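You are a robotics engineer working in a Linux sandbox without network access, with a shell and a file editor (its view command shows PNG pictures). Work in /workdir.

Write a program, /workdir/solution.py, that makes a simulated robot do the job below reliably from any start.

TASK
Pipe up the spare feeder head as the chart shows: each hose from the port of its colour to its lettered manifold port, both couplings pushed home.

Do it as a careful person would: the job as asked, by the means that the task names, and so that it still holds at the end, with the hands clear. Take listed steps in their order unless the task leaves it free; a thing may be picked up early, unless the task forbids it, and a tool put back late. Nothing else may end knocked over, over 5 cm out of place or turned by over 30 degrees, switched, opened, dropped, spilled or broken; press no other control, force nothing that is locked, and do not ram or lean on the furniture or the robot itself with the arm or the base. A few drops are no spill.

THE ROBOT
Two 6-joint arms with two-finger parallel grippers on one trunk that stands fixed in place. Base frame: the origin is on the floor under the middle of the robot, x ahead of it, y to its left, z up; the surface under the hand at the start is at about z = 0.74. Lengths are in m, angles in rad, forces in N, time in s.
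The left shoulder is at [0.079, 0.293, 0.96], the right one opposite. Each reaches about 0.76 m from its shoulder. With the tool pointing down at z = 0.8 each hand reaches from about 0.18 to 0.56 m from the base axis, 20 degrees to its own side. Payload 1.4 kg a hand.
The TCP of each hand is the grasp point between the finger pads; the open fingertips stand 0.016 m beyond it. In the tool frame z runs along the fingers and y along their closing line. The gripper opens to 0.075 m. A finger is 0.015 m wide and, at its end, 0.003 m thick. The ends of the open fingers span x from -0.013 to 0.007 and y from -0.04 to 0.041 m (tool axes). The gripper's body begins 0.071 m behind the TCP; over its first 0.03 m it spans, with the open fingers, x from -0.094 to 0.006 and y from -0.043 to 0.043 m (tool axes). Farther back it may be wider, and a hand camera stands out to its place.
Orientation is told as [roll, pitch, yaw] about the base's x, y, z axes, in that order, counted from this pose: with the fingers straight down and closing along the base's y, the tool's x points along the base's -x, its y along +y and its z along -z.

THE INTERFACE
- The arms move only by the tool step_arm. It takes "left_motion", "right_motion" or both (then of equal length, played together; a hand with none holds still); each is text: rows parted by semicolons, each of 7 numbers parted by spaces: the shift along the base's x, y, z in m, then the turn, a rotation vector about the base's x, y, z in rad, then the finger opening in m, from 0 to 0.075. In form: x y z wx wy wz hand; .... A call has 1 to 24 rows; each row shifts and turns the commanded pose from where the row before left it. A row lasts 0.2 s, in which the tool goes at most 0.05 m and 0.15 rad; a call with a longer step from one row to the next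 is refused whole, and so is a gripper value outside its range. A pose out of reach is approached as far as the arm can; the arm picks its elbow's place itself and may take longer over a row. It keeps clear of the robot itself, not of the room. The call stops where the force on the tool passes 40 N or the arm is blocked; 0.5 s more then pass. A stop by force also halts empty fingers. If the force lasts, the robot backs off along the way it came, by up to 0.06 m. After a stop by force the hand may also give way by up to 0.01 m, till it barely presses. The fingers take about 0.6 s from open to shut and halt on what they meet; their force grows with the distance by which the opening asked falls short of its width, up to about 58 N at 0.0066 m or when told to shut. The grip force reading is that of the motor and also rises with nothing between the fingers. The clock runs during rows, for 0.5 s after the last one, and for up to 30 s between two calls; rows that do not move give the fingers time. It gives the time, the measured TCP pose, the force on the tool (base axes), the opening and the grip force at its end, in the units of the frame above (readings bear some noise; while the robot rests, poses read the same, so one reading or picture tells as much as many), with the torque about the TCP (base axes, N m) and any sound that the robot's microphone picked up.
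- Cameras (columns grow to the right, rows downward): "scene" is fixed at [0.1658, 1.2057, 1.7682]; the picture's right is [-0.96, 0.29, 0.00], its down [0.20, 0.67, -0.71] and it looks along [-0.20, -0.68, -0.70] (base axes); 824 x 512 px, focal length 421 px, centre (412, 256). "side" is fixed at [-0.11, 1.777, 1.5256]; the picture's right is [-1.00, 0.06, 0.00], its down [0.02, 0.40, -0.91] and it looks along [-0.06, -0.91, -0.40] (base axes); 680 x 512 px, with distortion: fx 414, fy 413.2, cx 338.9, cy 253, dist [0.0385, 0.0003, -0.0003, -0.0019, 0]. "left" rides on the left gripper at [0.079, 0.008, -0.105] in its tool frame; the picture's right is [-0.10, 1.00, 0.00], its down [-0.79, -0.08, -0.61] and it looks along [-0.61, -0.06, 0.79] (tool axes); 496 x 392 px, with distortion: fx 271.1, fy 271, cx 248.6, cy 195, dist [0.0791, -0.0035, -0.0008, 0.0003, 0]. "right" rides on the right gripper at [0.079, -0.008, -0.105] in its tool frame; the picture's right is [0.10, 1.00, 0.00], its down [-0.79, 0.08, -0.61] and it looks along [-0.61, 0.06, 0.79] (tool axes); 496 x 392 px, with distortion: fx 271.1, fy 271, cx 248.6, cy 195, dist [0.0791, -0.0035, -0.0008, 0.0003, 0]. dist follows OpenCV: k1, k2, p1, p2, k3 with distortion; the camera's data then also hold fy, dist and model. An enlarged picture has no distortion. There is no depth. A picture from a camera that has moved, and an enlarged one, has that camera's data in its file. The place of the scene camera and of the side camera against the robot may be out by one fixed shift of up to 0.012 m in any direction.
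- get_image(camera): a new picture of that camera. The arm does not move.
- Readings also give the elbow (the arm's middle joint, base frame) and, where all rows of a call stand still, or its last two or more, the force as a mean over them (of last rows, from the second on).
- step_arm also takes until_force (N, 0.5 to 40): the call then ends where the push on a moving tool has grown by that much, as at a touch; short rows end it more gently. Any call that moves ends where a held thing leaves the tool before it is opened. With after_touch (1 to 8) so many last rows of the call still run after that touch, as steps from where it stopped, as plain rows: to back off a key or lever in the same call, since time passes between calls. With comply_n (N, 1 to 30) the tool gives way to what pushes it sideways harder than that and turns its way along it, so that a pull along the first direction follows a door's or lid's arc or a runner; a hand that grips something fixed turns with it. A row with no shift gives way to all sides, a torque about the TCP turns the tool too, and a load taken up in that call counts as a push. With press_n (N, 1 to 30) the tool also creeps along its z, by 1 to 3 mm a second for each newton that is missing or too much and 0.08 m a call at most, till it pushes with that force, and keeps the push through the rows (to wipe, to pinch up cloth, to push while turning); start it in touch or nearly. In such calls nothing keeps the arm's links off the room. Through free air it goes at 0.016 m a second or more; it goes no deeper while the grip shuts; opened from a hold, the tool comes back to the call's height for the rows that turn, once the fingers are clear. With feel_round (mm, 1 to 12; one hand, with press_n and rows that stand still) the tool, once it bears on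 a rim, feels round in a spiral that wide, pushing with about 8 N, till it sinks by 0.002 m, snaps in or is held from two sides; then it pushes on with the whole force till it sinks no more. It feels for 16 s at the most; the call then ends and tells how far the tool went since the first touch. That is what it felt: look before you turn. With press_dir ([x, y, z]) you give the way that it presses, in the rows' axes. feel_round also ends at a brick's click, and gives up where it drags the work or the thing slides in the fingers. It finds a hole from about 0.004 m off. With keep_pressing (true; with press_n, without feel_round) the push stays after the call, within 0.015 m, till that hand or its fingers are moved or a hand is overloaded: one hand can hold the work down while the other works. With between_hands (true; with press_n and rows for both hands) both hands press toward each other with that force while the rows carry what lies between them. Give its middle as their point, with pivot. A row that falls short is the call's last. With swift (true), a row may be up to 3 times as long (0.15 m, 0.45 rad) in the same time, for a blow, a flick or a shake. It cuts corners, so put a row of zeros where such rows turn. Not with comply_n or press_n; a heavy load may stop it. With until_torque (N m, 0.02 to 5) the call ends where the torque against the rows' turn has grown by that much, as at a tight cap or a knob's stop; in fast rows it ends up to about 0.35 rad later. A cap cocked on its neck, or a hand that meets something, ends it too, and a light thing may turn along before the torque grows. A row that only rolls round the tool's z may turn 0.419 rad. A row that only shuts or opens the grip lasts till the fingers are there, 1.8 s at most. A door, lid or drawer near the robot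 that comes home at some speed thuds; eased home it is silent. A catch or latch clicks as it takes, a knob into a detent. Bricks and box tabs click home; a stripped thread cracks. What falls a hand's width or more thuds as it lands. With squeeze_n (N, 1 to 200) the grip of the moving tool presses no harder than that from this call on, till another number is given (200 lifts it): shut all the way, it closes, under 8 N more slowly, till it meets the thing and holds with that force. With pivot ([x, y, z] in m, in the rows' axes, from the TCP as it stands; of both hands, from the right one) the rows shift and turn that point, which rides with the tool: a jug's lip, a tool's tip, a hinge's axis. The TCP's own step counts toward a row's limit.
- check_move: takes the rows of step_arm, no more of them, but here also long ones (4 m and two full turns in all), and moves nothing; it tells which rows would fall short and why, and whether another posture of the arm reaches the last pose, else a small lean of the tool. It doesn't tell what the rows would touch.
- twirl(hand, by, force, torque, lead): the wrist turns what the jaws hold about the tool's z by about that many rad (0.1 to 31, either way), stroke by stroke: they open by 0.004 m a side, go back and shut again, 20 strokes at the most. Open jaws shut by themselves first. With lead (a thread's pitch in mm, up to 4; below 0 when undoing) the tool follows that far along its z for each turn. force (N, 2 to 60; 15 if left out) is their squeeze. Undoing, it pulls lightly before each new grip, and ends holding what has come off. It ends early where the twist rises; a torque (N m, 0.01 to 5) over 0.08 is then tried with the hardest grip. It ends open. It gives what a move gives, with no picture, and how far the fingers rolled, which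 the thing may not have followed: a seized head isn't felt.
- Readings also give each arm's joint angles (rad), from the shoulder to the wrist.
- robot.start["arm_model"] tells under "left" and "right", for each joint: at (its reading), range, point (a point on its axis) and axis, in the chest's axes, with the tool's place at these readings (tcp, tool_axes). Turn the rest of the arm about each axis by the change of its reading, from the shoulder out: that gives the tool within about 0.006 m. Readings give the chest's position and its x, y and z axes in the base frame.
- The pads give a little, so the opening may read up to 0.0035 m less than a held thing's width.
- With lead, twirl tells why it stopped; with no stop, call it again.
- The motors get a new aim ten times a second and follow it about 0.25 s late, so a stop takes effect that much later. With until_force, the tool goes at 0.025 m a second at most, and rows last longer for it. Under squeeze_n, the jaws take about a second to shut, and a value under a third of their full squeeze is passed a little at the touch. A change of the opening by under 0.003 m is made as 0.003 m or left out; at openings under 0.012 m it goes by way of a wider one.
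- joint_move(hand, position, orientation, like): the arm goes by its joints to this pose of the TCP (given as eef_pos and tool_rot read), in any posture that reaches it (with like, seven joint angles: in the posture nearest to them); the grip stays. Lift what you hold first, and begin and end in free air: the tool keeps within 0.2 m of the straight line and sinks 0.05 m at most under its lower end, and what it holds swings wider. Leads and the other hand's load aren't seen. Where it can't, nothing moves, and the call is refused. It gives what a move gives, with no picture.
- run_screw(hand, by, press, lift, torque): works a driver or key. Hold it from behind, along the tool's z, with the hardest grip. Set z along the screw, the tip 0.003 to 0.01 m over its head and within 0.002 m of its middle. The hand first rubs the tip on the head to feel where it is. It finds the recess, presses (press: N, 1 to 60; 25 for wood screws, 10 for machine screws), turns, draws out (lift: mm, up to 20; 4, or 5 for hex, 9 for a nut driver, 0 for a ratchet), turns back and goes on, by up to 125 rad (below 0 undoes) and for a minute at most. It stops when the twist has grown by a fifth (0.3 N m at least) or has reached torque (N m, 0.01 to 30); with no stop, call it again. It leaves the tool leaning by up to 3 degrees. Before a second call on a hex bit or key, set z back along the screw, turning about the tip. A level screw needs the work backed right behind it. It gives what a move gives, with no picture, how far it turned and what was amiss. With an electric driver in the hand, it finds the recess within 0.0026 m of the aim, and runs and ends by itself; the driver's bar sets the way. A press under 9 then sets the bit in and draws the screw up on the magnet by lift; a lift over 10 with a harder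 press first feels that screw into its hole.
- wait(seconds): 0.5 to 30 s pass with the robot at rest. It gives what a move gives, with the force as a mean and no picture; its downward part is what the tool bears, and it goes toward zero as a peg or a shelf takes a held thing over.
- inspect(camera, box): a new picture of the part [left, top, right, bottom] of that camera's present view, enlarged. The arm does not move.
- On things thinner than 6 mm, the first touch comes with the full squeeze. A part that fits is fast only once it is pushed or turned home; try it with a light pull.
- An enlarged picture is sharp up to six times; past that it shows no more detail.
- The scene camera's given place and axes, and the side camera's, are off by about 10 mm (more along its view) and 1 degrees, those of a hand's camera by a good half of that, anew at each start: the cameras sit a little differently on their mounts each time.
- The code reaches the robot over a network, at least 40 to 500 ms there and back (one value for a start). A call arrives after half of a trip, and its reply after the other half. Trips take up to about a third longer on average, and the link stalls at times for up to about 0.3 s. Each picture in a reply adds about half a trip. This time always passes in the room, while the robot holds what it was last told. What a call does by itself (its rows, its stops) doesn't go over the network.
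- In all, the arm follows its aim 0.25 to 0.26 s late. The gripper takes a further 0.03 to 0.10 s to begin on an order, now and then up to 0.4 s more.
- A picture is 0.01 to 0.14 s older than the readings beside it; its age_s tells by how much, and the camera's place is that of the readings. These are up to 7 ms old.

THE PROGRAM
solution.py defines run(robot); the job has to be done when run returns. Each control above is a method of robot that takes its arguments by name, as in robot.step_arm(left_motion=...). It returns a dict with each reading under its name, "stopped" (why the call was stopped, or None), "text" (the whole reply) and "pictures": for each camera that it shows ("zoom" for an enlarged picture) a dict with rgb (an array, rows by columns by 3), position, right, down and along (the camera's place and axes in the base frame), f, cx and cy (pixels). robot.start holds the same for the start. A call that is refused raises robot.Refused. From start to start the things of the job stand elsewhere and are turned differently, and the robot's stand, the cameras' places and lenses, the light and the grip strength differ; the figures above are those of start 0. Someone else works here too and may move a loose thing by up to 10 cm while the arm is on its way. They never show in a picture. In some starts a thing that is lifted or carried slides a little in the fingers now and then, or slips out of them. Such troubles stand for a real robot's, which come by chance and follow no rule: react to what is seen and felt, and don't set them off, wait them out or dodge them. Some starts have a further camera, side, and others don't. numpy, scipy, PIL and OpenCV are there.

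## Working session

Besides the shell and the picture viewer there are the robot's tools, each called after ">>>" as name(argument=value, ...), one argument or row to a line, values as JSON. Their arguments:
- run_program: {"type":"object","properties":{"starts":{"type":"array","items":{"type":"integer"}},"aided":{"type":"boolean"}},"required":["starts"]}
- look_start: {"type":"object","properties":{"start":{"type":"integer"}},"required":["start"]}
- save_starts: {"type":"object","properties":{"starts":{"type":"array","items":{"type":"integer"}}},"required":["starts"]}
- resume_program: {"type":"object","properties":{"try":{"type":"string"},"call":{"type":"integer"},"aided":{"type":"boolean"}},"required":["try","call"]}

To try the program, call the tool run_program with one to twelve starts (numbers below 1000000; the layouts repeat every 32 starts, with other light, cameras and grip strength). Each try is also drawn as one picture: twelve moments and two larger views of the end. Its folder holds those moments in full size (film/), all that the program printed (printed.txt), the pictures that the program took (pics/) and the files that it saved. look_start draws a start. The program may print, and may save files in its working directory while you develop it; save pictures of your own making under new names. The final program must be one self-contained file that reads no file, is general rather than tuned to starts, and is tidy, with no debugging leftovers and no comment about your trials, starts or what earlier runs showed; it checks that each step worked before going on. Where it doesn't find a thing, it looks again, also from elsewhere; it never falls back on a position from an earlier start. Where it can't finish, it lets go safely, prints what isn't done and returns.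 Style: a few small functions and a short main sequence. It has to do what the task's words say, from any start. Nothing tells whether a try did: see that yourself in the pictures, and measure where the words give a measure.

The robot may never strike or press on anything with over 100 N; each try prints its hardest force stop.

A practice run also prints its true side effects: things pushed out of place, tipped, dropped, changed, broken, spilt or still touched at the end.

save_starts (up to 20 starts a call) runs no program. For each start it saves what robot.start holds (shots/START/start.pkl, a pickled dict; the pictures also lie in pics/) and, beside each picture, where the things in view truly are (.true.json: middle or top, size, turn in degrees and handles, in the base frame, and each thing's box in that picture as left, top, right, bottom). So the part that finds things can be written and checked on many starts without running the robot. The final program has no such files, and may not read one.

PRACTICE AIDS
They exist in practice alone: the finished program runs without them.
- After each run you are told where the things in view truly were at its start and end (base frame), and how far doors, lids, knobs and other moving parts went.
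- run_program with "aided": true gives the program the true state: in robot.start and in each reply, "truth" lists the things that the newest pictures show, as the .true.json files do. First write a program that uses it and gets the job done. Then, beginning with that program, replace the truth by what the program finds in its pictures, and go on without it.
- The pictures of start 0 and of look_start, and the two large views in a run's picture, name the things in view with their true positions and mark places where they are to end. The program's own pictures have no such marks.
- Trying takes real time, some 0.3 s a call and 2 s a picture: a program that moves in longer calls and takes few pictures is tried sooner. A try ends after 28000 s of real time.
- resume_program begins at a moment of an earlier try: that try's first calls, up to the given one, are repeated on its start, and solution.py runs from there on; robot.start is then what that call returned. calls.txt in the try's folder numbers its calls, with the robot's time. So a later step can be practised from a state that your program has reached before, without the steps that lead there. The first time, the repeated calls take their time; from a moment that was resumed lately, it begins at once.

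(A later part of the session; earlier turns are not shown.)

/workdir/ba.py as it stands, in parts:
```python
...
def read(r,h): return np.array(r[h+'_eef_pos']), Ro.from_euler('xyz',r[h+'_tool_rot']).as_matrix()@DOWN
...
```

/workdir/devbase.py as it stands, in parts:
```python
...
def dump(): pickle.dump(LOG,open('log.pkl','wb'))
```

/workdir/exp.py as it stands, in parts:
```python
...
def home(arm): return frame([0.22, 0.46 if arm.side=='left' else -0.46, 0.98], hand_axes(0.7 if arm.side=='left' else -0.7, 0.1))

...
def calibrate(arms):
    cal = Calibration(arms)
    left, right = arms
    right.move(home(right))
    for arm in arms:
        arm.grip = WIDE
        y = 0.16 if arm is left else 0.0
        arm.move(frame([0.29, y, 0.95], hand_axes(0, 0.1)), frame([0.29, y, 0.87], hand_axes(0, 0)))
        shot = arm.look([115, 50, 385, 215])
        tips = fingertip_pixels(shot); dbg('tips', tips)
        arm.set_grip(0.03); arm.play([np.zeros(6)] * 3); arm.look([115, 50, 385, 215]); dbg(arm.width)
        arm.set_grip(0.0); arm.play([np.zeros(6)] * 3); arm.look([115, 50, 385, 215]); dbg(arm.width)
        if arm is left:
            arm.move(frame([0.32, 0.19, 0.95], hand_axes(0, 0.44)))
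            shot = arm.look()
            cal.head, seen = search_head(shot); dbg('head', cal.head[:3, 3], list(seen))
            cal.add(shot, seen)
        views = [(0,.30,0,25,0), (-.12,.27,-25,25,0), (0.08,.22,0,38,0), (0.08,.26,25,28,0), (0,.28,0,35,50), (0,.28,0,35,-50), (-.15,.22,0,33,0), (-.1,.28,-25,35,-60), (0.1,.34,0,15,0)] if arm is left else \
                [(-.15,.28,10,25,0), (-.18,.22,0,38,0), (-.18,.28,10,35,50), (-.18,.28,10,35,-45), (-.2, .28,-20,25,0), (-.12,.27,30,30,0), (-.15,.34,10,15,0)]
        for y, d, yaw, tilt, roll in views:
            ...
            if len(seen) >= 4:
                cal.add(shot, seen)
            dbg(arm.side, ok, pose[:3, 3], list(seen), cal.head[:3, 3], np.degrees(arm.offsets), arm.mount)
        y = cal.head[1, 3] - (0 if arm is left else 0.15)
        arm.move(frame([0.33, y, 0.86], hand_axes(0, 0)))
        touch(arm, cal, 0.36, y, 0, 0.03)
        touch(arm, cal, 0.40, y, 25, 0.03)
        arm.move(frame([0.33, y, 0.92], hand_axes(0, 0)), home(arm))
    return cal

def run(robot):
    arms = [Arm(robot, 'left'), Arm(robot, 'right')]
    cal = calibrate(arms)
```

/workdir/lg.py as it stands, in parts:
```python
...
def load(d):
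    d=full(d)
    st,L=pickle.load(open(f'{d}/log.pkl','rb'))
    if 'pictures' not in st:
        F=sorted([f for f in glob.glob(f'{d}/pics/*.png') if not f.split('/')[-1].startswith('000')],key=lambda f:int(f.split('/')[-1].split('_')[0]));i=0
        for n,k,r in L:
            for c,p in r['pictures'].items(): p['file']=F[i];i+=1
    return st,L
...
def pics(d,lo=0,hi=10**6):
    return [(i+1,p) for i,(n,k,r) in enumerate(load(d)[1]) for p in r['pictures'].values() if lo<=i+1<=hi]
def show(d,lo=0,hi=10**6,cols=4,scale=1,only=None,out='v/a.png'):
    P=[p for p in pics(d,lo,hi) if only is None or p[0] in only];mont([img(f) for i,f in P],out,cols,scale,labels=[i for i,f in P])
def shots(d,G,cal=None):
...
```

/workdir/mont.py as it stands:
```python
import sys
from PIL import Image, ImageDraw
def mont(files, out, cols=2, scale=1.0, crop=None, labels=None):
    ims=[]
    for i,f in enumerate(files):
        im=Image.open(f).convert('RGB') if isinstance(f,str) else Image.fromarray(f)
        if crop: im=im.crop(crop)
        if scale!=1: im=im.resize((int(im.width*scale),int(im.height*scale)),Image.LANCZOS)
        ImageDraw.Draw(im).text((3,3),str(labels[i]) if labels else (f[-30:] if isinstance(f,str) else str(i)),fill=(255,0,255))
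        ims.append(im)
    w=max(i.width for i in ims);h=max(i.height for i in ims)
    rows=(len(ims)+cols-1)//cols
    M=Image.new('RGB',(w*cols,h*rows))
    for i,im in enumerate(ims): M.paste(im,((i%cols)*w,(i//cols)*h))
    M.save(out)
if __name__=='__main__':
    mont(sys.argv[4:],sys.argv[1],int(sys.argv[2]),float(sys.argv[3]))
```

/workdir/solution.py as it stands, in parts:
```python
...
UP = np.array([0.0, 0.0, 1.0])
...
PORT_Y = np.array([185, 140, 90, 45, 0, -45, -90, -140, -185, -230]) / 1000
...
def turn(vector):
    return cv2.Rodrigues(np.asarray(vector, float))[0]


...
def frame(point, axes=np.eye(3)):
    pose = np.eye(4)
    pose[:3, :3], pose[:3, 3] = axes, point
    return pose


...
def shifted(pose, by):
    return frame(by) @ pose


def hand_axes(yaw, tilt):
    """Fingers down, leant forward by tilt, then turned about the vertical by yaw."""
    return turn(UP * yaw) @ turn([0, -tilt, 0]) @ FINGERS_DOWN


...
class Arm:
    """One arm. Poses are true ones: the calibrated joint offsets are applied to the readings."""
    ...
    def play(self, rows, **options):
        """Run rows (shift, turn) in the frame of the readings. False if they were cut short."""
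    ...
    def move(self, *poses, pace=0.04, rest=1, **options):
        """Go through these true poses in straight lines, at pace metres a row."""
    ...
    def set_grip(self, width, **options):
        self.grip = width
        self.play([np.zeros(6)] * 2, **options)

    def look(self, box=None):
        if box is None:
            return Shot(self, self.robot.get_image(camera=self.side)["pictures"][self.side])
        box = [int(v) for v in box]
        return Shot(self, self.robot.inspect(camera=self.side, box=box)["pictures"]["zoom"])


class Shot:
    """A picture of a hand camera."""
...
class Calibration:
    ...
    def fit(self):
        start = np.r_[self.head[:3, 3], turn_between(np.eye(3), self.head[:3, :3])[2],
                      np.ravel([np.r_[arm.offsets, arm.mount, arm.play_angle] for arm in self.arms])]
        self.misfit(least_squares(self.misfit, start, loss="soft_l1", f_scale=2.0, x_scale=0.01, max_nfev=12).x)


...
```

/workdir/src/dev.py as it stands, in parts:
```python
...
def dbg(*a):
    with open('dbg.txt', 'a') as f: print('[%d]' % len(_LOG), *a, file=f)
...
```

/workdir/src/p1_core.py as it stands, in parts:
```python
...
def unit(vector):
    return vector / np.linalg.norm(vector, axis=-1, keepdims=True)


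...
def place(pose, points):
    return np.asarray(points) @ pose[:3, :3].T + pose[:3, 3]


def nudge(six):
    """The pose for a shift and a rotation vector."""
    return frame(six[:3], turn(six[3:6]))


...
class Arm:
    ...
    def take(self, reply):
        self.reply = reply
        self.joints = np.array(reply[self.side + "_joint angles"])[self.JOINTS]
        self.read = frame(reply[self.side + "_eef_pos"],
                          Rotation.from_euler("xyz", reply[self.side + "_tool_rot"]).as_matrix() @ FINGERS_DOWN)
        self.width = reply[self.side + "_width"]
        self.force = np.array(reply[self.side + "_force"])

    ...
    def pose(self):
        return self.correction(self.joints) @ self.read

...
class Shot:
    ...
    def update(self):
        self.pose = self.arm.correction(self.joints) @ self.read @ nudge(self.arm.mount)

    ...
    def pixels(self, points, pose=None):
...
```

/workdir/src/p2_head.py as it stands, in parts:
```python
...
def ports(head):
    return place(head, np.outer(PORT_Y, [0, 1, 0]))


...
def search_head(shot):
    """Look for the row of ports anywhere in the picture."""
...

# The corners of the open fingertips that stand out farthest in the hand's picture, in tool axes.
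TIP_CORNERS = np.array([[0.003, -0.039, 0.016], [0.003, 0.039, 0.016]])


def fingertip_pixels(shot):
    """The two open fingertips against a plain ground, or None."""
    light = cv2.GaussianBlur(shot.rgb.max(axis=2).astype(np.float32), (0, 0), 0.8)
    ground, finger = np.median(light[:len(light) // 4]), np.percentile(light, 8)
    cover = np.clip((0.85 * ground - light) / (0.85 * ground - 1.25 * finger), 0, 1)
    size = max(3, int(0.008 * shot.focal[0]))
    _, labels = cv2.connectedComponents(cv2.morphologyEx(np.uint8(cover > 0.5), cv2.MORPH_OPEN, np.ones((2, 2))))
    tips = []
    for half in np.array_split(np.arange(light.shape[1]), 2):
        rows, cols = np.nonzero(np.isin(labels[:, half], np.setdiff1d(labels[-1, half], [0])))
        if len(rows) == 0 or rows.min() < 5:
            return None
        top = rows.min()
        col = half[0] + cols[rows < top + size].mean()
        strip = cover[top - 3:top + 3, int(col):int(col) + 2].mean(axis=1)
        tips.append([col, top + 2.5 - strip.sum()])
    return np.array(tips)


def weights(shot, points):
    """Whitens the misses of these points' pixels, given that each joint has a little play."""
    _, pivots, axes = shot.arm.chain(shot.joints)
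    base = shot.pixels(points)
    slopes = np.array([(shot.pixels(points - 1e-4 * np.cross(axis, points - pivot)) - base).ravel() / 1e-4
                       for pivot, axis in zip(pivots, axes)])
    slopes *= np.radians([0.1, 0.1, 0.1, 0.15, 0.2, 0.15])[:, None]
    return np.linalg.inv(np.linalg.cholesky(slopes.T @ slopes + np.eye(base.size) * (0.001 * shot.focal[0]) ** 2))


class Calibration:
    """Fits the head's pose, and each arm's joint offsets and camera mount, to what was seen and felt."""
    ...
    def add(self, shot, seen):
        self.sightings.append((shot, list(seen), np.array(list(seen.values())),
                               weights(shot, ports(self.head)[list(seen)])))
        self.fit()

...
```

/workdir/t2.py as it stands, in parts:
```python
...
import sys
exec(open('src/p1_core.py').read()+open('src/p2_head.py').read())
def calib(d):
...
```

View /workdir/v/a.png

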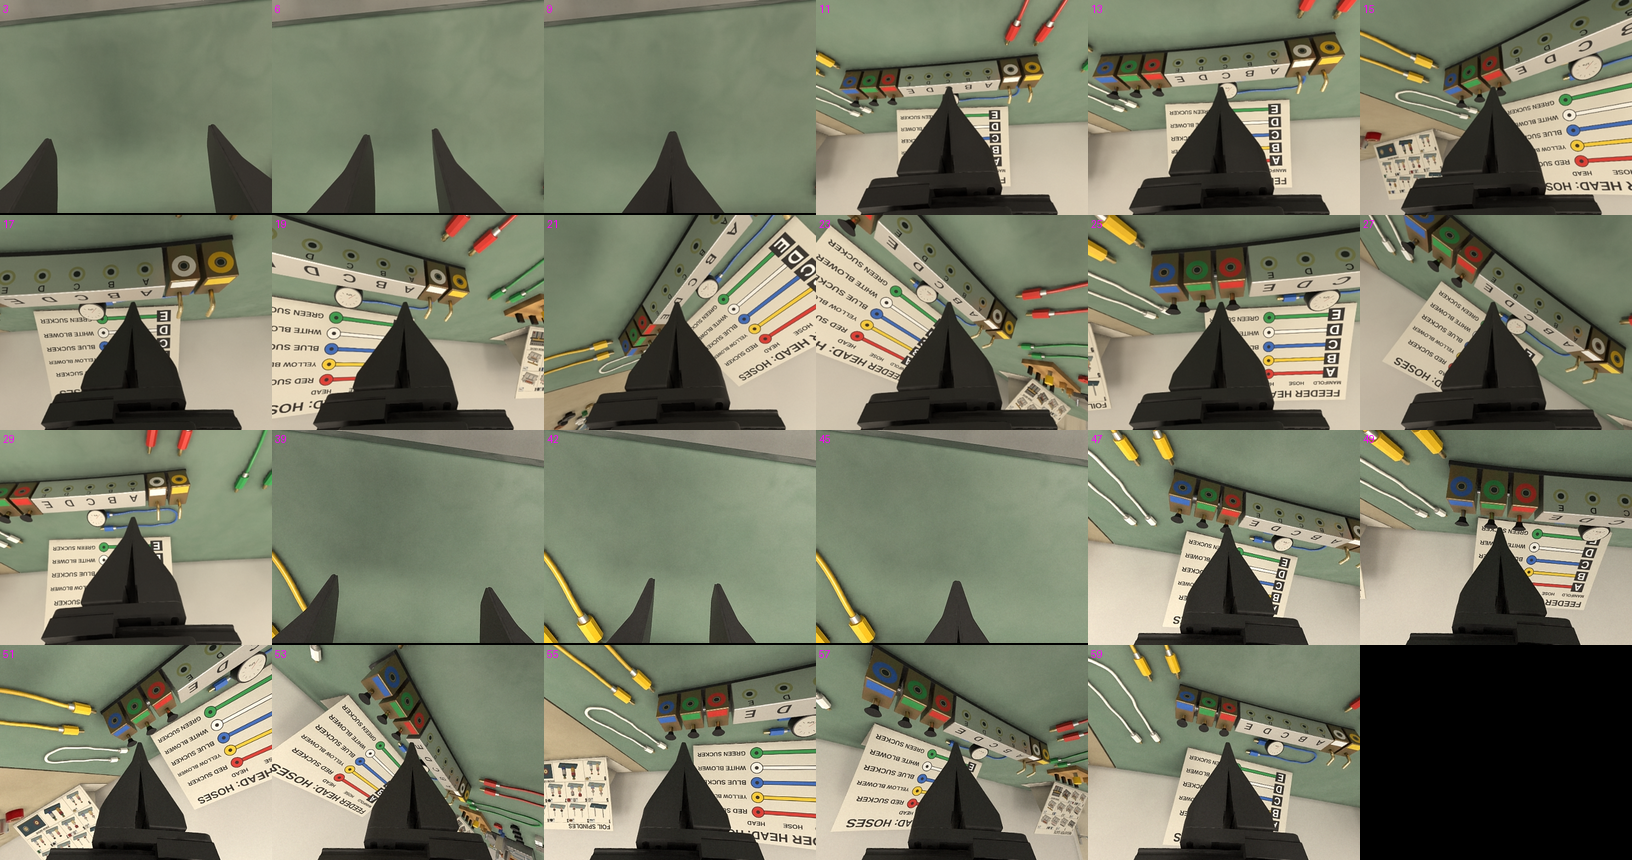

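```bash
cd /workdir; python - <<'EOF'
s=open('src/p2_head.py').read()
s=s.replace('''        rows, cols = np.nonzero(np.isin(labels[:, half], np.setdiff1d(labels[-1, half], [0])))
''','''        sizes = np.bincount(labels[-1, half], minlength=2)
        rows, cols = np.nonzero(labels[:, half] == 1 + sizes[1:].argmax())
''').replace("size = max(3, int(0.008 * shot.focal[0]))\n    _, labels = cv2.connectedComponents(cv2.morphologyEx(np.uint8(cover > 0.5), cv2.MORPH_OPEN, np.ones((2, 2))))","size = max(3, int(0.008 * shot.focal[0]))\n    _, labels = cv2.connectedComponents(cv2.morphologyEx(np.uint8(cover > 0.5), cv2.MORPH_OPEN, np.ones((3, 3))))")
open('src/p2_head.py','w').write(s)
EOF
cat > t4.py <<'EOF'
from lg import *
import time,sys
exec(open('src/p1_core.py').read()+open('src/p2_head.py').read())
R=[]
for d in [14,3,5,9,10,12]:
    d='006_start%d'%d
    S=list(shots(d,globals()));st,L=load(d)
    arms=[S[0][1].arm,S[-1][1].arm];cal=Calibration(arms)
    for n,shot,r in S[3:13]+S[16:]:
        shot.update()
        head,seen=search_head(shot)
        if len(seen)>3:
            if cal.head is None: cal.head=head
            cal.add(shot,seen)
    print(d,cal.head[:3,3],*[(shot.pixels(ports(cal.head)[ix])-px).mean(0).round(1) for shot,ix,px,w in cal.sightings])
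    for a,k,T in zip(arms,(0,13),((32,35),(62,65))):
        # triangulate the tips
        rays=[];
        for n,shot,r in S[k:k+2]:
            px=fingertip_pixels(shot)
            cam=np.linalg.inv(shot.tool_read)@shot.read@nudge(a.mount)
            for p,sg in zip(px,(-1,1)):
                rays.append((cam[:3,3]-[0,sg*shot.width/2,0],cam[:3,:3]@np.r_[(p-shot.centre)/shot.focal,1],sg))
        def f(v): return np.concatenate([np.cross(np.array([v[0],v[1]+sg*v[3],v[2]])-o,unit(dv)) for o,dv,sg in rays])
        q=least_squares(f,np.zeros(4))
        tz=[]
        for t in T:
            a.take(L[t-1][2]);tz.append(a.pose[2,3])
        print('  ',a.side,np.degrees(a.offsets).round(1),(a.mount*1000).round(1),np.degrees(a.play_angle).round(2),'tip',(q.x*1000).round(1),(np.abs(q.fun).max()*1000).round(2),np.round(tz,4))
        R.append(np.r_[q.x,tz]*1000)
    pickle.dump((cal.head,[(s.joints,s.read,s.arm.side,ix,px) for s,ix,px,w in cal.sightings]),open(f'runs/{d}/sight.pkl','wb'))
print(np.median(R,0),np.std(R,0))
EOF
python t4.py
```

```text
006_start14 [0.4728 0.1716 0.7757] [-0.8  0.1] [-1.3  0.3] [ 1.3 -0.7] [-1.7 -0.5] [0.8 1.4] [ 0.7 -1.4] [-0.5  0.2] [ 0.4 -0.7] [0.2 0.1] [0.2 0.7] [ 0.9 -0.8] [-2.5 -0.2] [-0.5  0.1] [-0.7  0.7] [ 0.6 -0.1] [ 0.7 -0.2] [0.2 0.1]
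   left [-0.6  0.5  0.3  0.5 -1.6 -0.3] [  3.3   0.1   7.8 -10.2   2.4   0.9] 0.21 tip [ 7.4  1.  14.8  1.5] 0.23 [0.753  0.7538]
   right [ 0.8 -0.1  0.9 -0.1  1.5 -0.8] [-1.  -7.7  1.  -0.4 -4.4 -3.9] -0.01 tip [ 75.6 -12.3 -79.3 -19.5] 9.18 [0.7563 0.7572]
006_start3 [0.4812 0.1649 0.7759] [-0.9  0.1] [-1.4  0.2] [ 0.4 -1. ] [0.2 0.6] [0.3 0.8] [ 0.9 -0.3] [-0.5 -0.2] [ 0.9 -1.1] [0.1 0.4] [-1.7  0.4] [0.8 0.5] [-0.6 -0.7] [-1.1 -0.4] [-0.5 -1.1] [1.5 0.2] [ 0.3 -1.1] [-0.1  1.5]
   left [ 1.5  0.9  0.1 -2.6  0.9 -2.1] [  2.3   6.4 -12.9   1.2  -2.2  -0.2] 0.07 tip [ 5.5  0.9 11.8  1.7] 0.07 [0.749  0.7501]
   right [-1.2  0.8 -0.3  2.   0.1  0. ] [  0.9  -4.    2.2   6.1 -11.   -8.4] -0.1 tip [ 78.   -7.8 -93.3 -24.5] 11.3 [0.755  0.7556]
006_start5 [0.4614 0.1822 0.776 ] [-1.1  0.7] [-1.1  0.1] [ 0.3 -0.3] [ 1.4 -0.2] [1.2 1. ] [ 0.3 -0. ] [ 0.  -1.2] [ 1. -2.] [ 1.4 -0.8] [0.7 1.3] [-0.2 -0.2] [-2.8 -0.6] [1.3 1.6] [-0.3 -1. ] [ 1.4 -0.5] [ 0.6 -0.5] [ 0.8 -0.3]
   left [-1.   0.9 -0.1  4.2  0.7 -0.4] [-1.2 -3.1  1.7  2.6  4.3  4.3] 0.15 tip [ 77.2   7.1 -94.9 -24.5] 11.15 [0.755  0.7548]
   right [ 2.5  0.1  0.5 -0.2  1.4  3. ] [-1.5  5.1 10.8  0.2 -6.7 -0.8] -0.06 tip [ 51.9  -5.4 -74.3 -20.7] 9.05 [0.7551 0.7542]
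006_start9 [0.4831 0.1783 0.776 ] [-1.5  0.6] [-1.4  0. ] [ 0.1 -0.8] [0.2 0.2] [0.5 0.6] [ 0.8 -0.3] [-0.  -0.6] [ 1.6 -0.7] [ 1.  -0.5] [-0.2  1. ] [ 0.8 -0.7] [-1.6  0.7] [0.4 0.9] [-0.1 -1.2] [0.6 1.5] [ 1.1 -1.6] [ 0.6 -0.1]
   left [-1.2  0.7 -0.2 -1.3 -0.5 -0.1] [ 1.9  3.1  3.1 -9.5  8.3  5.2] 0.09 tip [ 7.3 -0.  12.5  1.5] 0.33 [0.752  0.7523]
   right [ 0.3  0.3  0.3 -2.5 -0.8 -0.6] [-1.2 -3.7  0.4  5.9  1.4  0.9] -0.05 tip [ 6.8 -0.5 19.3  1.7] 0.17 [0.7546 0.7562]
006_start10 [0.4763 0.1205 0.7759] [-1.4  0.3] [0.6 0.4] [ 0.9 -1.2] [-0.2 -0.2] [0.5 1.3] [ 0.1 -1.7] [-0.7  0.1] [0.1 0.1] [ 0.4 -0.1] [-0.1  0.9] [-0.6 -0.6] [-1.3  0.9] [0.3 0.5] [-0.6  0.1] [ 1.7 -0.4] [ 1.3 -1.6] [-0.1 -0.2]
   left [-0.8  1.  -0.3  0.5 -2.1  1.3] [-10.9  -1.8   3.7   2.7  -1.6   0.5] 0.1 tip [ 5.9  0.8 14.4  1.7] 0.3 [0.7521 0.7528]
   right [-0.1  0.3  0.1 -0.2  0.3  0.6] [-0.1  6.  -5.4 -5.1 -4.6 -2.6] -0.04 tip [ 6.6  0.8 14.5  1.5] 0.24 [0.7561 0.755 ]
006_start12 [0.4832 0.1771 0.7755] [-0.2  0.7] [-0.9  0.5] [ 0.1 -0.7] [-0.3 -0.7] [0.9 0.7] [ 1.1 -1.1] [-0.6  0.1] [ 0.3 -0.7] [0.3 0.6] [-0.1  0.5] [ 0.4 -0.2] [-1.2  0.4] [-0.6  0.2] [-0.8 -0.4] [ 0.6 -1. ] [0.6 0.2] [0.9 0.9]
   left [ 0.4  0.4 -0.  -1.5  1.9 -1.4] [ 5.5  6.   0.5 -6.8  1.6  0.8] 0.03 tip [ 6.3  1.5 14.5  1.7] 0.23 [0.7532 0.7533]
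   right [ 0.6  0.5  0.2 -2.9 -0.6 -0.8] [ 3.1 -4.3  6.3 -3.3 -2.8 -4.7] -0.08 tip [ 6.8  0.7 14.9  1.7] 0.23 [0.7522 0.753 ]
[  7.0824   0.7457  13.4877   1.527  753.9207 753.9961] [30.8691  4.8487 47.4652 11.3475  2.02    1.8376]
```

```bash
cd /workdir; cat > t5.py <<'EOF'
from lg import *
exec(open('src/p1_core.py').read()+open('src/p2_head.py').read())
out=[]
for d in [14,3,5,9,10,12]:
    S=list(shots('006_start%d'%d,globals()))
    for k in (0,1,13,14):
        s=S[k][1];im=s.rgb.copy();t=fingertip_pixels(s)
        if t is not None:
            for p in t: cv2.circle(im,tuple(int(v) for v in p),8,(255,0,255),2)
        out.append(im)
mont(out,'v/a.png',8,0.4)
EOF
python t5.py
```

```text
(no output)
```

View /workdir/v/a.png

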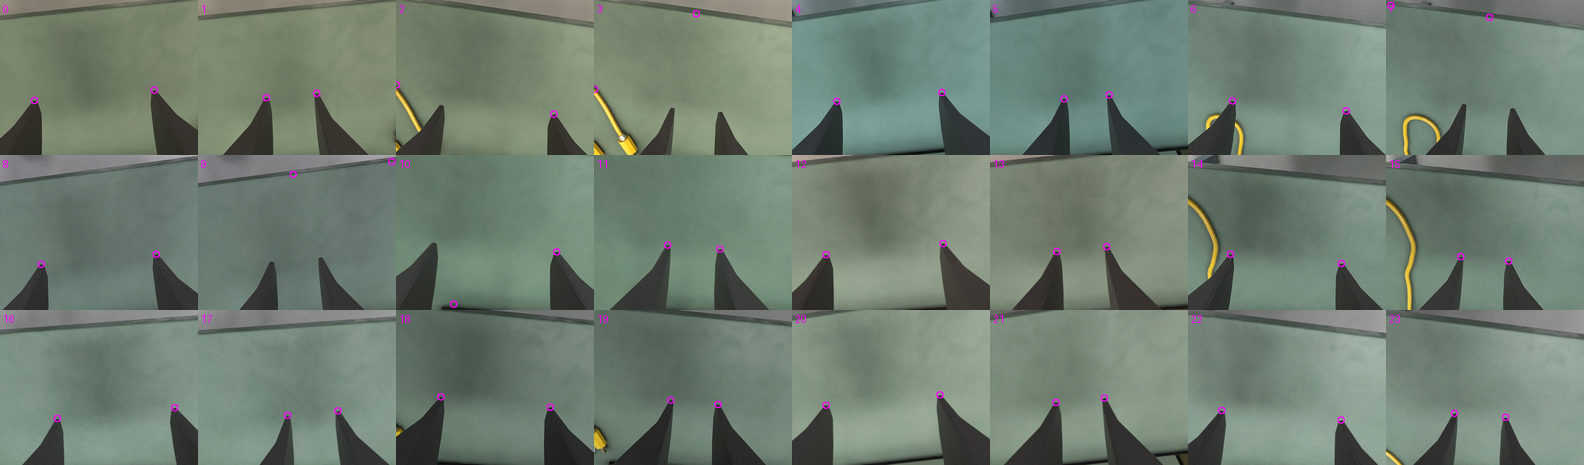

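```bash
cd /workdir; python - <<'EOF'
s=open('src/p2_head.py').read()
old=s[s.index('# The corners of the open'):s.index('def weights')]
new='''# The corners of the open fingertips that stand out farthest in the hand's picture, in tool axes.
TIP_CORNERS = np.array([[0.0065, -0.0391, 0.0148], [0.0065, 0.0391, 0.0148]])


def fingertip_pixels(opened, shut):
    """The two open fingertips, from two pictures of the same place; None if they don't stand out."""
    ratio = np.divide(*(cv2.GaussianBlur(shot.rgb.max(axis=2) + np.float32(1), (0, 0), 0.8) for shot in (opened, shut)))
    ratio /= np.median(ratio)
    cover = np.clip((0.95 - ratio) / (0.95 - np.percentile(ratio, 3)), 0, 1)
    _, labels, sizes, _ = cv2.connectedComponentsWithStats(
        cv2.morphologyEx(np.uint8(cover > 0.45), cv2.MORPH_OPEN, np.ones((3, 3))))
    tips = []
    for label in 1 + np.argsort(sizes[1:, cv2.CC_STAT_AREA])[-2:]:
        rows, cols = np.nonzero(labels == label)
        top = max(rows.min(), 3)
        col = cols[rows < top + 4].mean()
        tips.append([col, top + 2.5 - cover[top - 3:top + 3, int(col):int(col) + 2].mean(axis=1).sum()])
    tips, expected = np.array(sorted(tips)), opened.pixels(place(opened.tool_read, TIP_CORNERS), opened.read)
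    return tips if len(tips) == 2 and np.abs(tips - expected).max() < 0.2 * opened.focal[0] else None


'''
s=s.replace(old,new)
open('src/p2_head.py','w').write(s)
EOF
cat > t4.py <<'EOF'
from lg import *
import time,sys
exec(open('src/p1_core.py').read()+open('src/p2_head.py').read())
R=[];out=[]
for d in [14,3,5,9,10,12]:
    d='006_start%d'%d
    S=list(shots(d,globals()));st,L=load(d)
    arms=[S[0][1].arm,S[-1][1].arm];cal=Calibration(arms)
    cal.head,SS=pickle.load(open(f'runs/{d}/sight.pkl','rb'))
    for k in (0,13):
        t=fingertip_pixels(S[k][1],S[k+2][1]);cal.tips.append((S[k][1],t))
        im=S[k][1].rgb.copy()
        for p in t: out.append(cv2.resize(cv2.getRectSubPix(im,(31,31),tuple(map(float,p))),None,fx=4,fy=4,interpolation=0)); out[-1][62,::3]=out[-1][::3,62]=255,0,255
    for (n,shot,r),(j,rd,side,ix,px) in zip(S[3:13]+S[16:],SS):
        assert np.allclose(j,shot.joints)
        cal.add(shot,dict(zip(ix,px)))
    print(d,cal.head[:3,3],*[(shot.pixels(ports(cal.head)[ix])-px).mean(0).round(1) for shot,ix,px,w in cal.sightings])
    for a,k,T in zip(arms,(0,13),((32,35),(62,65))):
        tz=[]
        for t in T:
            a.take(L[t-1][2]);tz.append(a.pose[2,3])
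        print('  ',a.side,np.degrees(a.offsets).round(1),(a.mount*1000).round(1),np.degrees(a.play_angle).round(2),np.round(tz,4))
mont(out,'v/a.png',12)
EOF
python t4.py
```

```text
006_start14 [0.4721 0.169  0.7759] [-0.6  0.2] [-1.2  0.3] [ 1.5 -0.5] [-1.4 -0.5] [0.6 1.1] [ 1.7 -1. ] [-0.6 -0.6] [ 0.1 -1. ] [ 0.4 -0.4] [0.8 0.6] [ 0.9 -1.1] [-2.8 -0. ] [0.4 0.3] [-1.4  0.7] [ 0.5 -0.6] [ 0.7 -0.2] [ 0.2 -0.4]
   left [-0.4  0.5  0.2  0.7 -1.7 -0.3] [  2.1   0.6   8.  -11.7   3.    1.5] 0.14 [0.7531 0.7536]
   right [ 0.5  0.1  0.9  0.2  1.2 -0.7] [-1.2 -5.6 -0.8 -1.9 -5.1 -1.6] -0.02 [0.7552 0.7554]
006_start3 [0.4823 0.1602 0.7756] [-0.7  0.5] [-1.5  0.7] [ 0.8 -1. ] [-0.5  0.6] [-0.6  1.2] [0.5 0.3] [ 0.1 -0.3] [ 1.2 -1.7] [1.5 0.3] [-1.9  1.4] [0.7 0. ] [-1.  -1.1] [-0.7  0.1] [-0.7 -1.3] [ 1.2 -0.1] [ 0.2 -1.2] [-0.2  1.4]
   left [ 2.   0.4  0.3 -2.7  0.8 -2.4] [  0.9   3.8 -10.6   1.7   0.5   0.5] 0.07 [0.7512 0.7526]
   right [-1.6  1.  -0.4  2.4 -0.2  0.2] [  0.3  -2.3   0.9   5.7 -11.7  -4.6] -0.09 [0.7543 0.754 ]
006_start5 [0.462 0.183 0.776] [-1.4  0.7] [-1.3  0.1] [ 0.5 -0.2] [ 1.3 -0.5] [0.8 0.6] [0.5 0.2] [ 0.  -1.7] [ 0.7 -2.2] [ 1.6 -1.1] [0.8 1.2] [-0.6 -0.2] [-3.3 -0.3] [-0.3  1.4] [ 0.  -0.4] [ 0.6 -0.1] [ 0.9 -0.4] [ 0.7 -0.2]
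   left [-1.3  0.9 -0.2  4.4  0.7 -0.4] [-2.  -3.1  2.1  1.8  5.7  4.4] 0.1 [0.7552 0.7548]
   right [ 2.4  0.2  0.3 -0.3  1.5  2.1] [  0.6   3.7  10.5   0.3 -12.8   7.9] -0.03 [0.7553 0.7548]
006_start9 [0.4839 0.1745 0.776 ] [-1.3  0.8] [-1.4  0.2] [ 0.8 -1.3] [-0.1 -0.2] [-0.4  0.9] [ 1.1 -0.6] [-0.4 -0.7] [ 1.4 -1.3] [ 1.3 -0.5] [-0.   1.4] [ 1.  -0.9] [-2.   1.2] [0.8 0.8] [-0.8 -0.8] [-0.1  1. ] [ 1.4 -1.4] [ 0.5 -0.6]
   left [-0.8  0.5 -0.2 -1.2 -0.7  0.1] [  2.    2.2   5.  -10.1   6.8  12.2] 0.07 [0.7533 0.7536]
   right [-0.3  0.6  0.3 -2.3 -1.3 -0.4] [-0.8 -0.7 -2.5  6.1  1.5 -0.5] -0.08 [0.7524 0.7533]
006_start10 [0.4769 0.1195 0.7758] [-1.   0.6] [0.7 0.7] [ 0.9 -1.1] [-0.4 -0.1] [0.4 1.5] [ 0.3 -0.8] [-0.1 -0.1] [-0.  -0.2] [ 1.4 -0.6] [0.1 1.2] [-0.5 -0.5] [-1.3  1. ] [0.4 0.9] [-0.4  0. ] [ 1.7 -0.2] [ 1.4 -1.7] [-0.  -0.2]
   left [-0.9  0.8 -0.3  0.5 -2.4  1.4] [-11.9  -2.7   4.2   3.2  -3.1   8.5] 0.09 [0.7529 0.7537]
   right [-0.2  0.3  0.1 -0.2  0.4  0.8] [-0.9  5.9 -5.5 -5.2 -2.5 -4.9] -0.04 [0.7561 0.755 ]
006_start12 [0.4837 0.1746 0.7755] [0.  0.9] [-0.8  0.7] [ 0.4 -0.4] [-0.5 -0.7] [0.7 0.6] [ 1.7 -0.2] [-0.1 -0.5] [ 0.1 -0.7] [ 1.1 -0.1] [0.2 0.5] [ 0.3 -0.4] [-1.1  0. ] [0.1 0.6] [-0.8 -1. ] [ 0.8 -1.3] [ 0.3 -0.1] [0.7 0.6]
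   left [ 0.4  0.4 -0.1 -1.6  1.6 -1.5] [ 3.5  5.9  0.8 -6.5  3.7  3.8] -0.02 [0.7533 0.7534]
   right [ 0.5  0.3  0.4 -2.8 -0.5 -0.8] [ 2.3 -4.4  6.8 -4.8 -3.4 -0.7] -0.13 [0.7528 0.7533]
```

View /workdir/v/a.png

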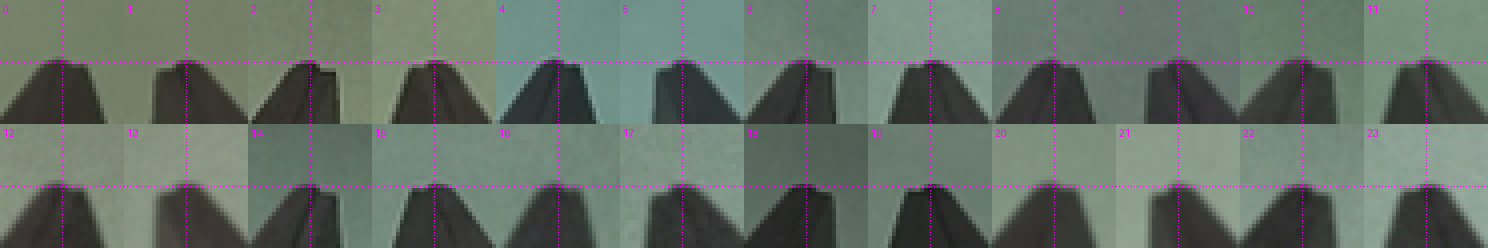

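```bash
cd /workdir; python - <<'EOF'
s=open('exp.py').read()
s=s.replace("        tips = fingertip_pixels(shot); dbg('tips', tips)\n","")
s=s.replace("arm.set_grip(0.0); arm.play([np.zeros(6)] * 3); arm.look([115, 50, 385, 215]); dbg(arm.width)","arm.set_grip(0.0); arm.play([np.zeros(6)] * 3); later.append((shot, fingertip_pixels(shot, arm.look([115, 50, 385, 215]))))")
s=s.replace("    left, right = arms\n    right.move(home(right))","    left, right = arms; later = []\n    right.move(home(right))")
s=s.replace("    return cal\n","    cal.tips += later; cal.fit()\n    return cal\n")
s=s[:s.index('def run(robot)')]
open('exp_cal.py','w').write(s)
open('exp.py','w').write('''
def truth(robot, name):
    r = robot.get_image(camera='scene')
    return [t for t in r['truth'] if t['name'] == name]

def zoom_at(arm, point, half):
    sh = Shot(arm, arm.robot.get_image(camera=arm.side)['pictures'][arm.side])
    u, v = sh.pixels(np.array(point))
    return arm.look([max(0, u - half), max(0, v - half * .8), min(496, u + half), min(392, v + half * .8)])

def run(robot):
    arms = left, right = [Arm(robot, 'left'), Arm(robot, 'right')]
    cal = calibrate(arms)
    c = max(truth(robot, 'red coupling'), key=lambda t: -t['centre'][1])
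    dbg(c)
    yaw = np.radians(c['yaw'] + 90)
    axes = hand_axes(yaw, np.radians(25))
    d = np.array([np.cos(yaw), np.sin(yaw), 0])
    g = frame(np.r_[c['centre'][:2], 0.7555] - d * 0.004, axes)
    left.grip = 0.045
    left.move(shifted(g, UP * 0.12), shifted(g, UP * 0.04), rest=2)
    zoom_at(left, c['centre'], 60)
    left.move(g, pace=0.015, rest=2)
    dbg('at', left.pose[:3, 3], g[:3, 3], left.force)
    zoom_at(left, c['centre'], 60)
    left.set_grip(0.0); left.play([np.zeros(6)] * 3)
    dbg('shut', left.width, left.reply['left_finger_force'], left.force, left.pose[:3, 3])
    zoom_at(left, c['centre'], 60)
    inhand = np.linalg.inv(left.pose) @ frame(c['centre'], turn(UP * yaw))
    left.move(shifted(g, UP * 0.06), pace=0.02, rest=2)
    dbg('up', left.width, left.force, truth(robot, 'red coupling'), place(left.pose, inhand[:3, 3]))
    zoom_at(left, place(left.pose, inhand[:3, 3]), 60)
    port = cal.head @ frame([0, PORT_Y[2], 0])
    def at(gap): return port @ frame([-0.025 - gap, 0, 0]) @ np.linalg.inv(inhand)
    left.move(shifted(at(0.03), UP * 0.04), at(0.03), rest=2)
    dbg('standoff', left.width, left.force, truth(robot, 'red coupling'), place(left.pose, inhand[:3, 3]), port[:3, 3])
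    zoom_at(left, place(left.pose, inhand[:3, 3]), 60)
    right.take(left.reply)
    p = place(left.pose, inhand[:3, 3])
    right.move(frame([0.25, -0.1, 0.95], hand_axes(0.6, 0.3)), frame(p + [0.0, -0.16, 0.08], hand_axes(np.radians(70), np.radians(25))), rest=2)
    zoom_at(right, p + [0.01, 0, 0.01], 50)
    left.move(at(0.008), pace=0.01, rest=2)
    dbg('near', left.width, left.force, place(left.pose, inhand[:3, 3]), at(0.008)[:3, 3], left.pose[:3, 3])
    zoom_at(left, place(left.pose, inhand[:3, 3]), 60)
    zoom_at(right, p + [0.02, 0, 0.01], 50)
    left.move(at(-0.025), pace=0.003, rest=0, until_force=8)
    dbg('in', left.width, left.force, left.reply['text'][:400], place(np.linalg.inv(port) @ left.pose, inhand[:3, 3]), truth(robot, 'red coupling'))
    zoom_at(left, place(left.pose, inhand[:3, 3]), 60)
    zoom_at(right, p + [0.02, 0, 0.01], 50)
''')
EOF
cat > build.sh <<'EOF'
cat src/p*.py exp_cal.py exp.py src/dev.py > solution.py; python -c "import ast;ast.parse(open('solution.py').read())"
EOF
sh build.sh; echo "006_start14 67" > replay.txt
```

```text
(no output)
```

>>> resume_program(
  try="006_start14",
  call=67,
  aided=true,
)

```text
start 14: the program ran to its end; ended at 175 s after 33 calls; force stops 0; side effects: red hose b is still touched; picture: runs/007_start14/film.png
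truly, at the start (base frame, m): green hose middle [0.402, 0.536, 0.744]; green coupling middle [0.525, 0.569, 0.748], turned -89.0 degrees; green coupling middle [0.526, 0.509, 0.748], turned -89.0 degrees; red hose middle [0.295, 0.355, 0.744]; red coupling middle [0.423, 0.363, 0.748], turned -100.0 degrees; red coupling middle [0.412, 0.304, 0.748], turned -100.0 degrees; blue hose middle [0.625, 0.292, 0.744]; blue coupling middle [0.651, 0.168, 0.748], turned 178.0 degrees; blue coupling middle [0.591, 0.169, 0.748], turned 178.0 degrees; yellow hose middle [0.34, -0.167, 0.744]; yellow coupling middle [0.442, -0.09, 0.748], turned -67.0 degrees; yellow coupling middle [0.465, -0.145, 0.748], turned -67.0 degrees; white hose middle [0.569, -0.218, 0.744]; white coupling middle [0.673, -0.144, 0.748], turned -68.0 degrees; white coupling middle [0.695, -0.199, 0.748], turned -68.0 degrees; end cone middle [0.483, -0.605, 0.751], turned -90.0 degrees
truly, at the end (base frame, m): green hose middle [0.402, 0.536, 0.744]; green coupling middle [0.525, 0.569, 0.748], turned -89.0 degrees; green coupling middle [0.526, 0.509, 0.748], turned -89.0 degrees; red hose middle [0.32, 0.293, 0.751]; red coupling middle [0.431, 0.363, 0.748], turned -75.0 degrees; red coupling middle [0.451, 0.265, 0.771], turned -89.0 degrees; blue hose middle [0.625, 0.292, 0.744]; blue coupling middle [0.651, 0.168, 0.748], turned 178.0 degrees; blue coupling middle [0.591, 0.169, 0.748], turned 178.0 degrees; yellow hose middle [0.34, -0.167, 0.744]; yellow coupling middle [0.442, -0.09, 0.748], turned -67.0 degrees; yellow coupling middle [0.465, -0.145, 0.748], turned -67.0 degrees; white hose middle [0.569, -0.218, 0.744]; white coupling middle [0.673, -0.144, 0.748], turned -68.0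 degrees; white coupling middle [0.695, -0.199, 0.748], turned -68.0 degrees; hose chart middle [0.808, 0.155, 0.873], turned -94.0 degrees
```

```bash
cd /workdir; grep -A30 -E "^\[(6[89]|[7-9][0-9]|10.)\]" runs/007_start14/dbg.txt | grep -v "^left_\|^right_\|^chest" | cut -c1-700; python -c "
import lg
P=[i for i,p in lg.pics('007',68) if p['f']>500 ]
lg.show('007',only=P,cols=3)"
```

```text
[68] {'name': 'red coupling', 'centre': [0.412, 0.304, 0.748], 'size': [0.017, 0.017, 0.05], 'yaw': -100.0, 'tilt': 90, 'foot_top_z': [0.74, 0.757]}
[72] at [0.4076 0.3075 0.7533] [0.4081 0.3047 0.7555] [-0.7  0.9  3.5]
[76] shut 0.016 50.6 [-1.   1.7  3.5] [0.4076 0.307  0.7529]
[80] up 0.016 [ 0.6 -0.3 -0.9] [{'name': 'red coupling', 'centre': [0.424, 0.362, 0.749], 'size': [0.017, 0.017, 0.05], 'yaw': -101.0, 'tilt': 90, 'foot_top_z': [0.739, 0.759]}, {'name': 'red coupling', 'centre': [0.411, 0.308, 0.805], 'size': [0.017, 0.017, 0.05], 'yaw': -98.0, 'tilt': 90, 'foot_top_z': [0.796, 0.813]}] [0.4124 0.3027 0.8048]
[84] standoff 0.016 [-0.1  0.2  0.5] [{'name': 'red coupling', 'centre': [0.426, 0.362, 0.748], 'size': [0.017, 0.017, 0.05], 'yaw': -81.0, 'tilt': 90, 'foot_top_z': [0.74, 0.757]}, {'name': 'red coupling', 'centre': [0.417, 0.264, 0.773], 'size': [0.017, 0.017, 0.05], 'yaw': -89.0, 'tilt': 91, 'foot_top_z': [0.764, 0.782]}] [0.4172 0.2616 0.7725] [0.4723 0.26   0.776 ]
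[90] near 0.016 [-1.7  0.  -0.7] [0.4394 0.2604 0.7732] [0.4344 0.2622 0.7809] [0.4345 0.2626 0.7781]
[96] in 0.016 [ 1.4  0.2 -1.5] time: 173.1
[100] real 82 cpu 26
```

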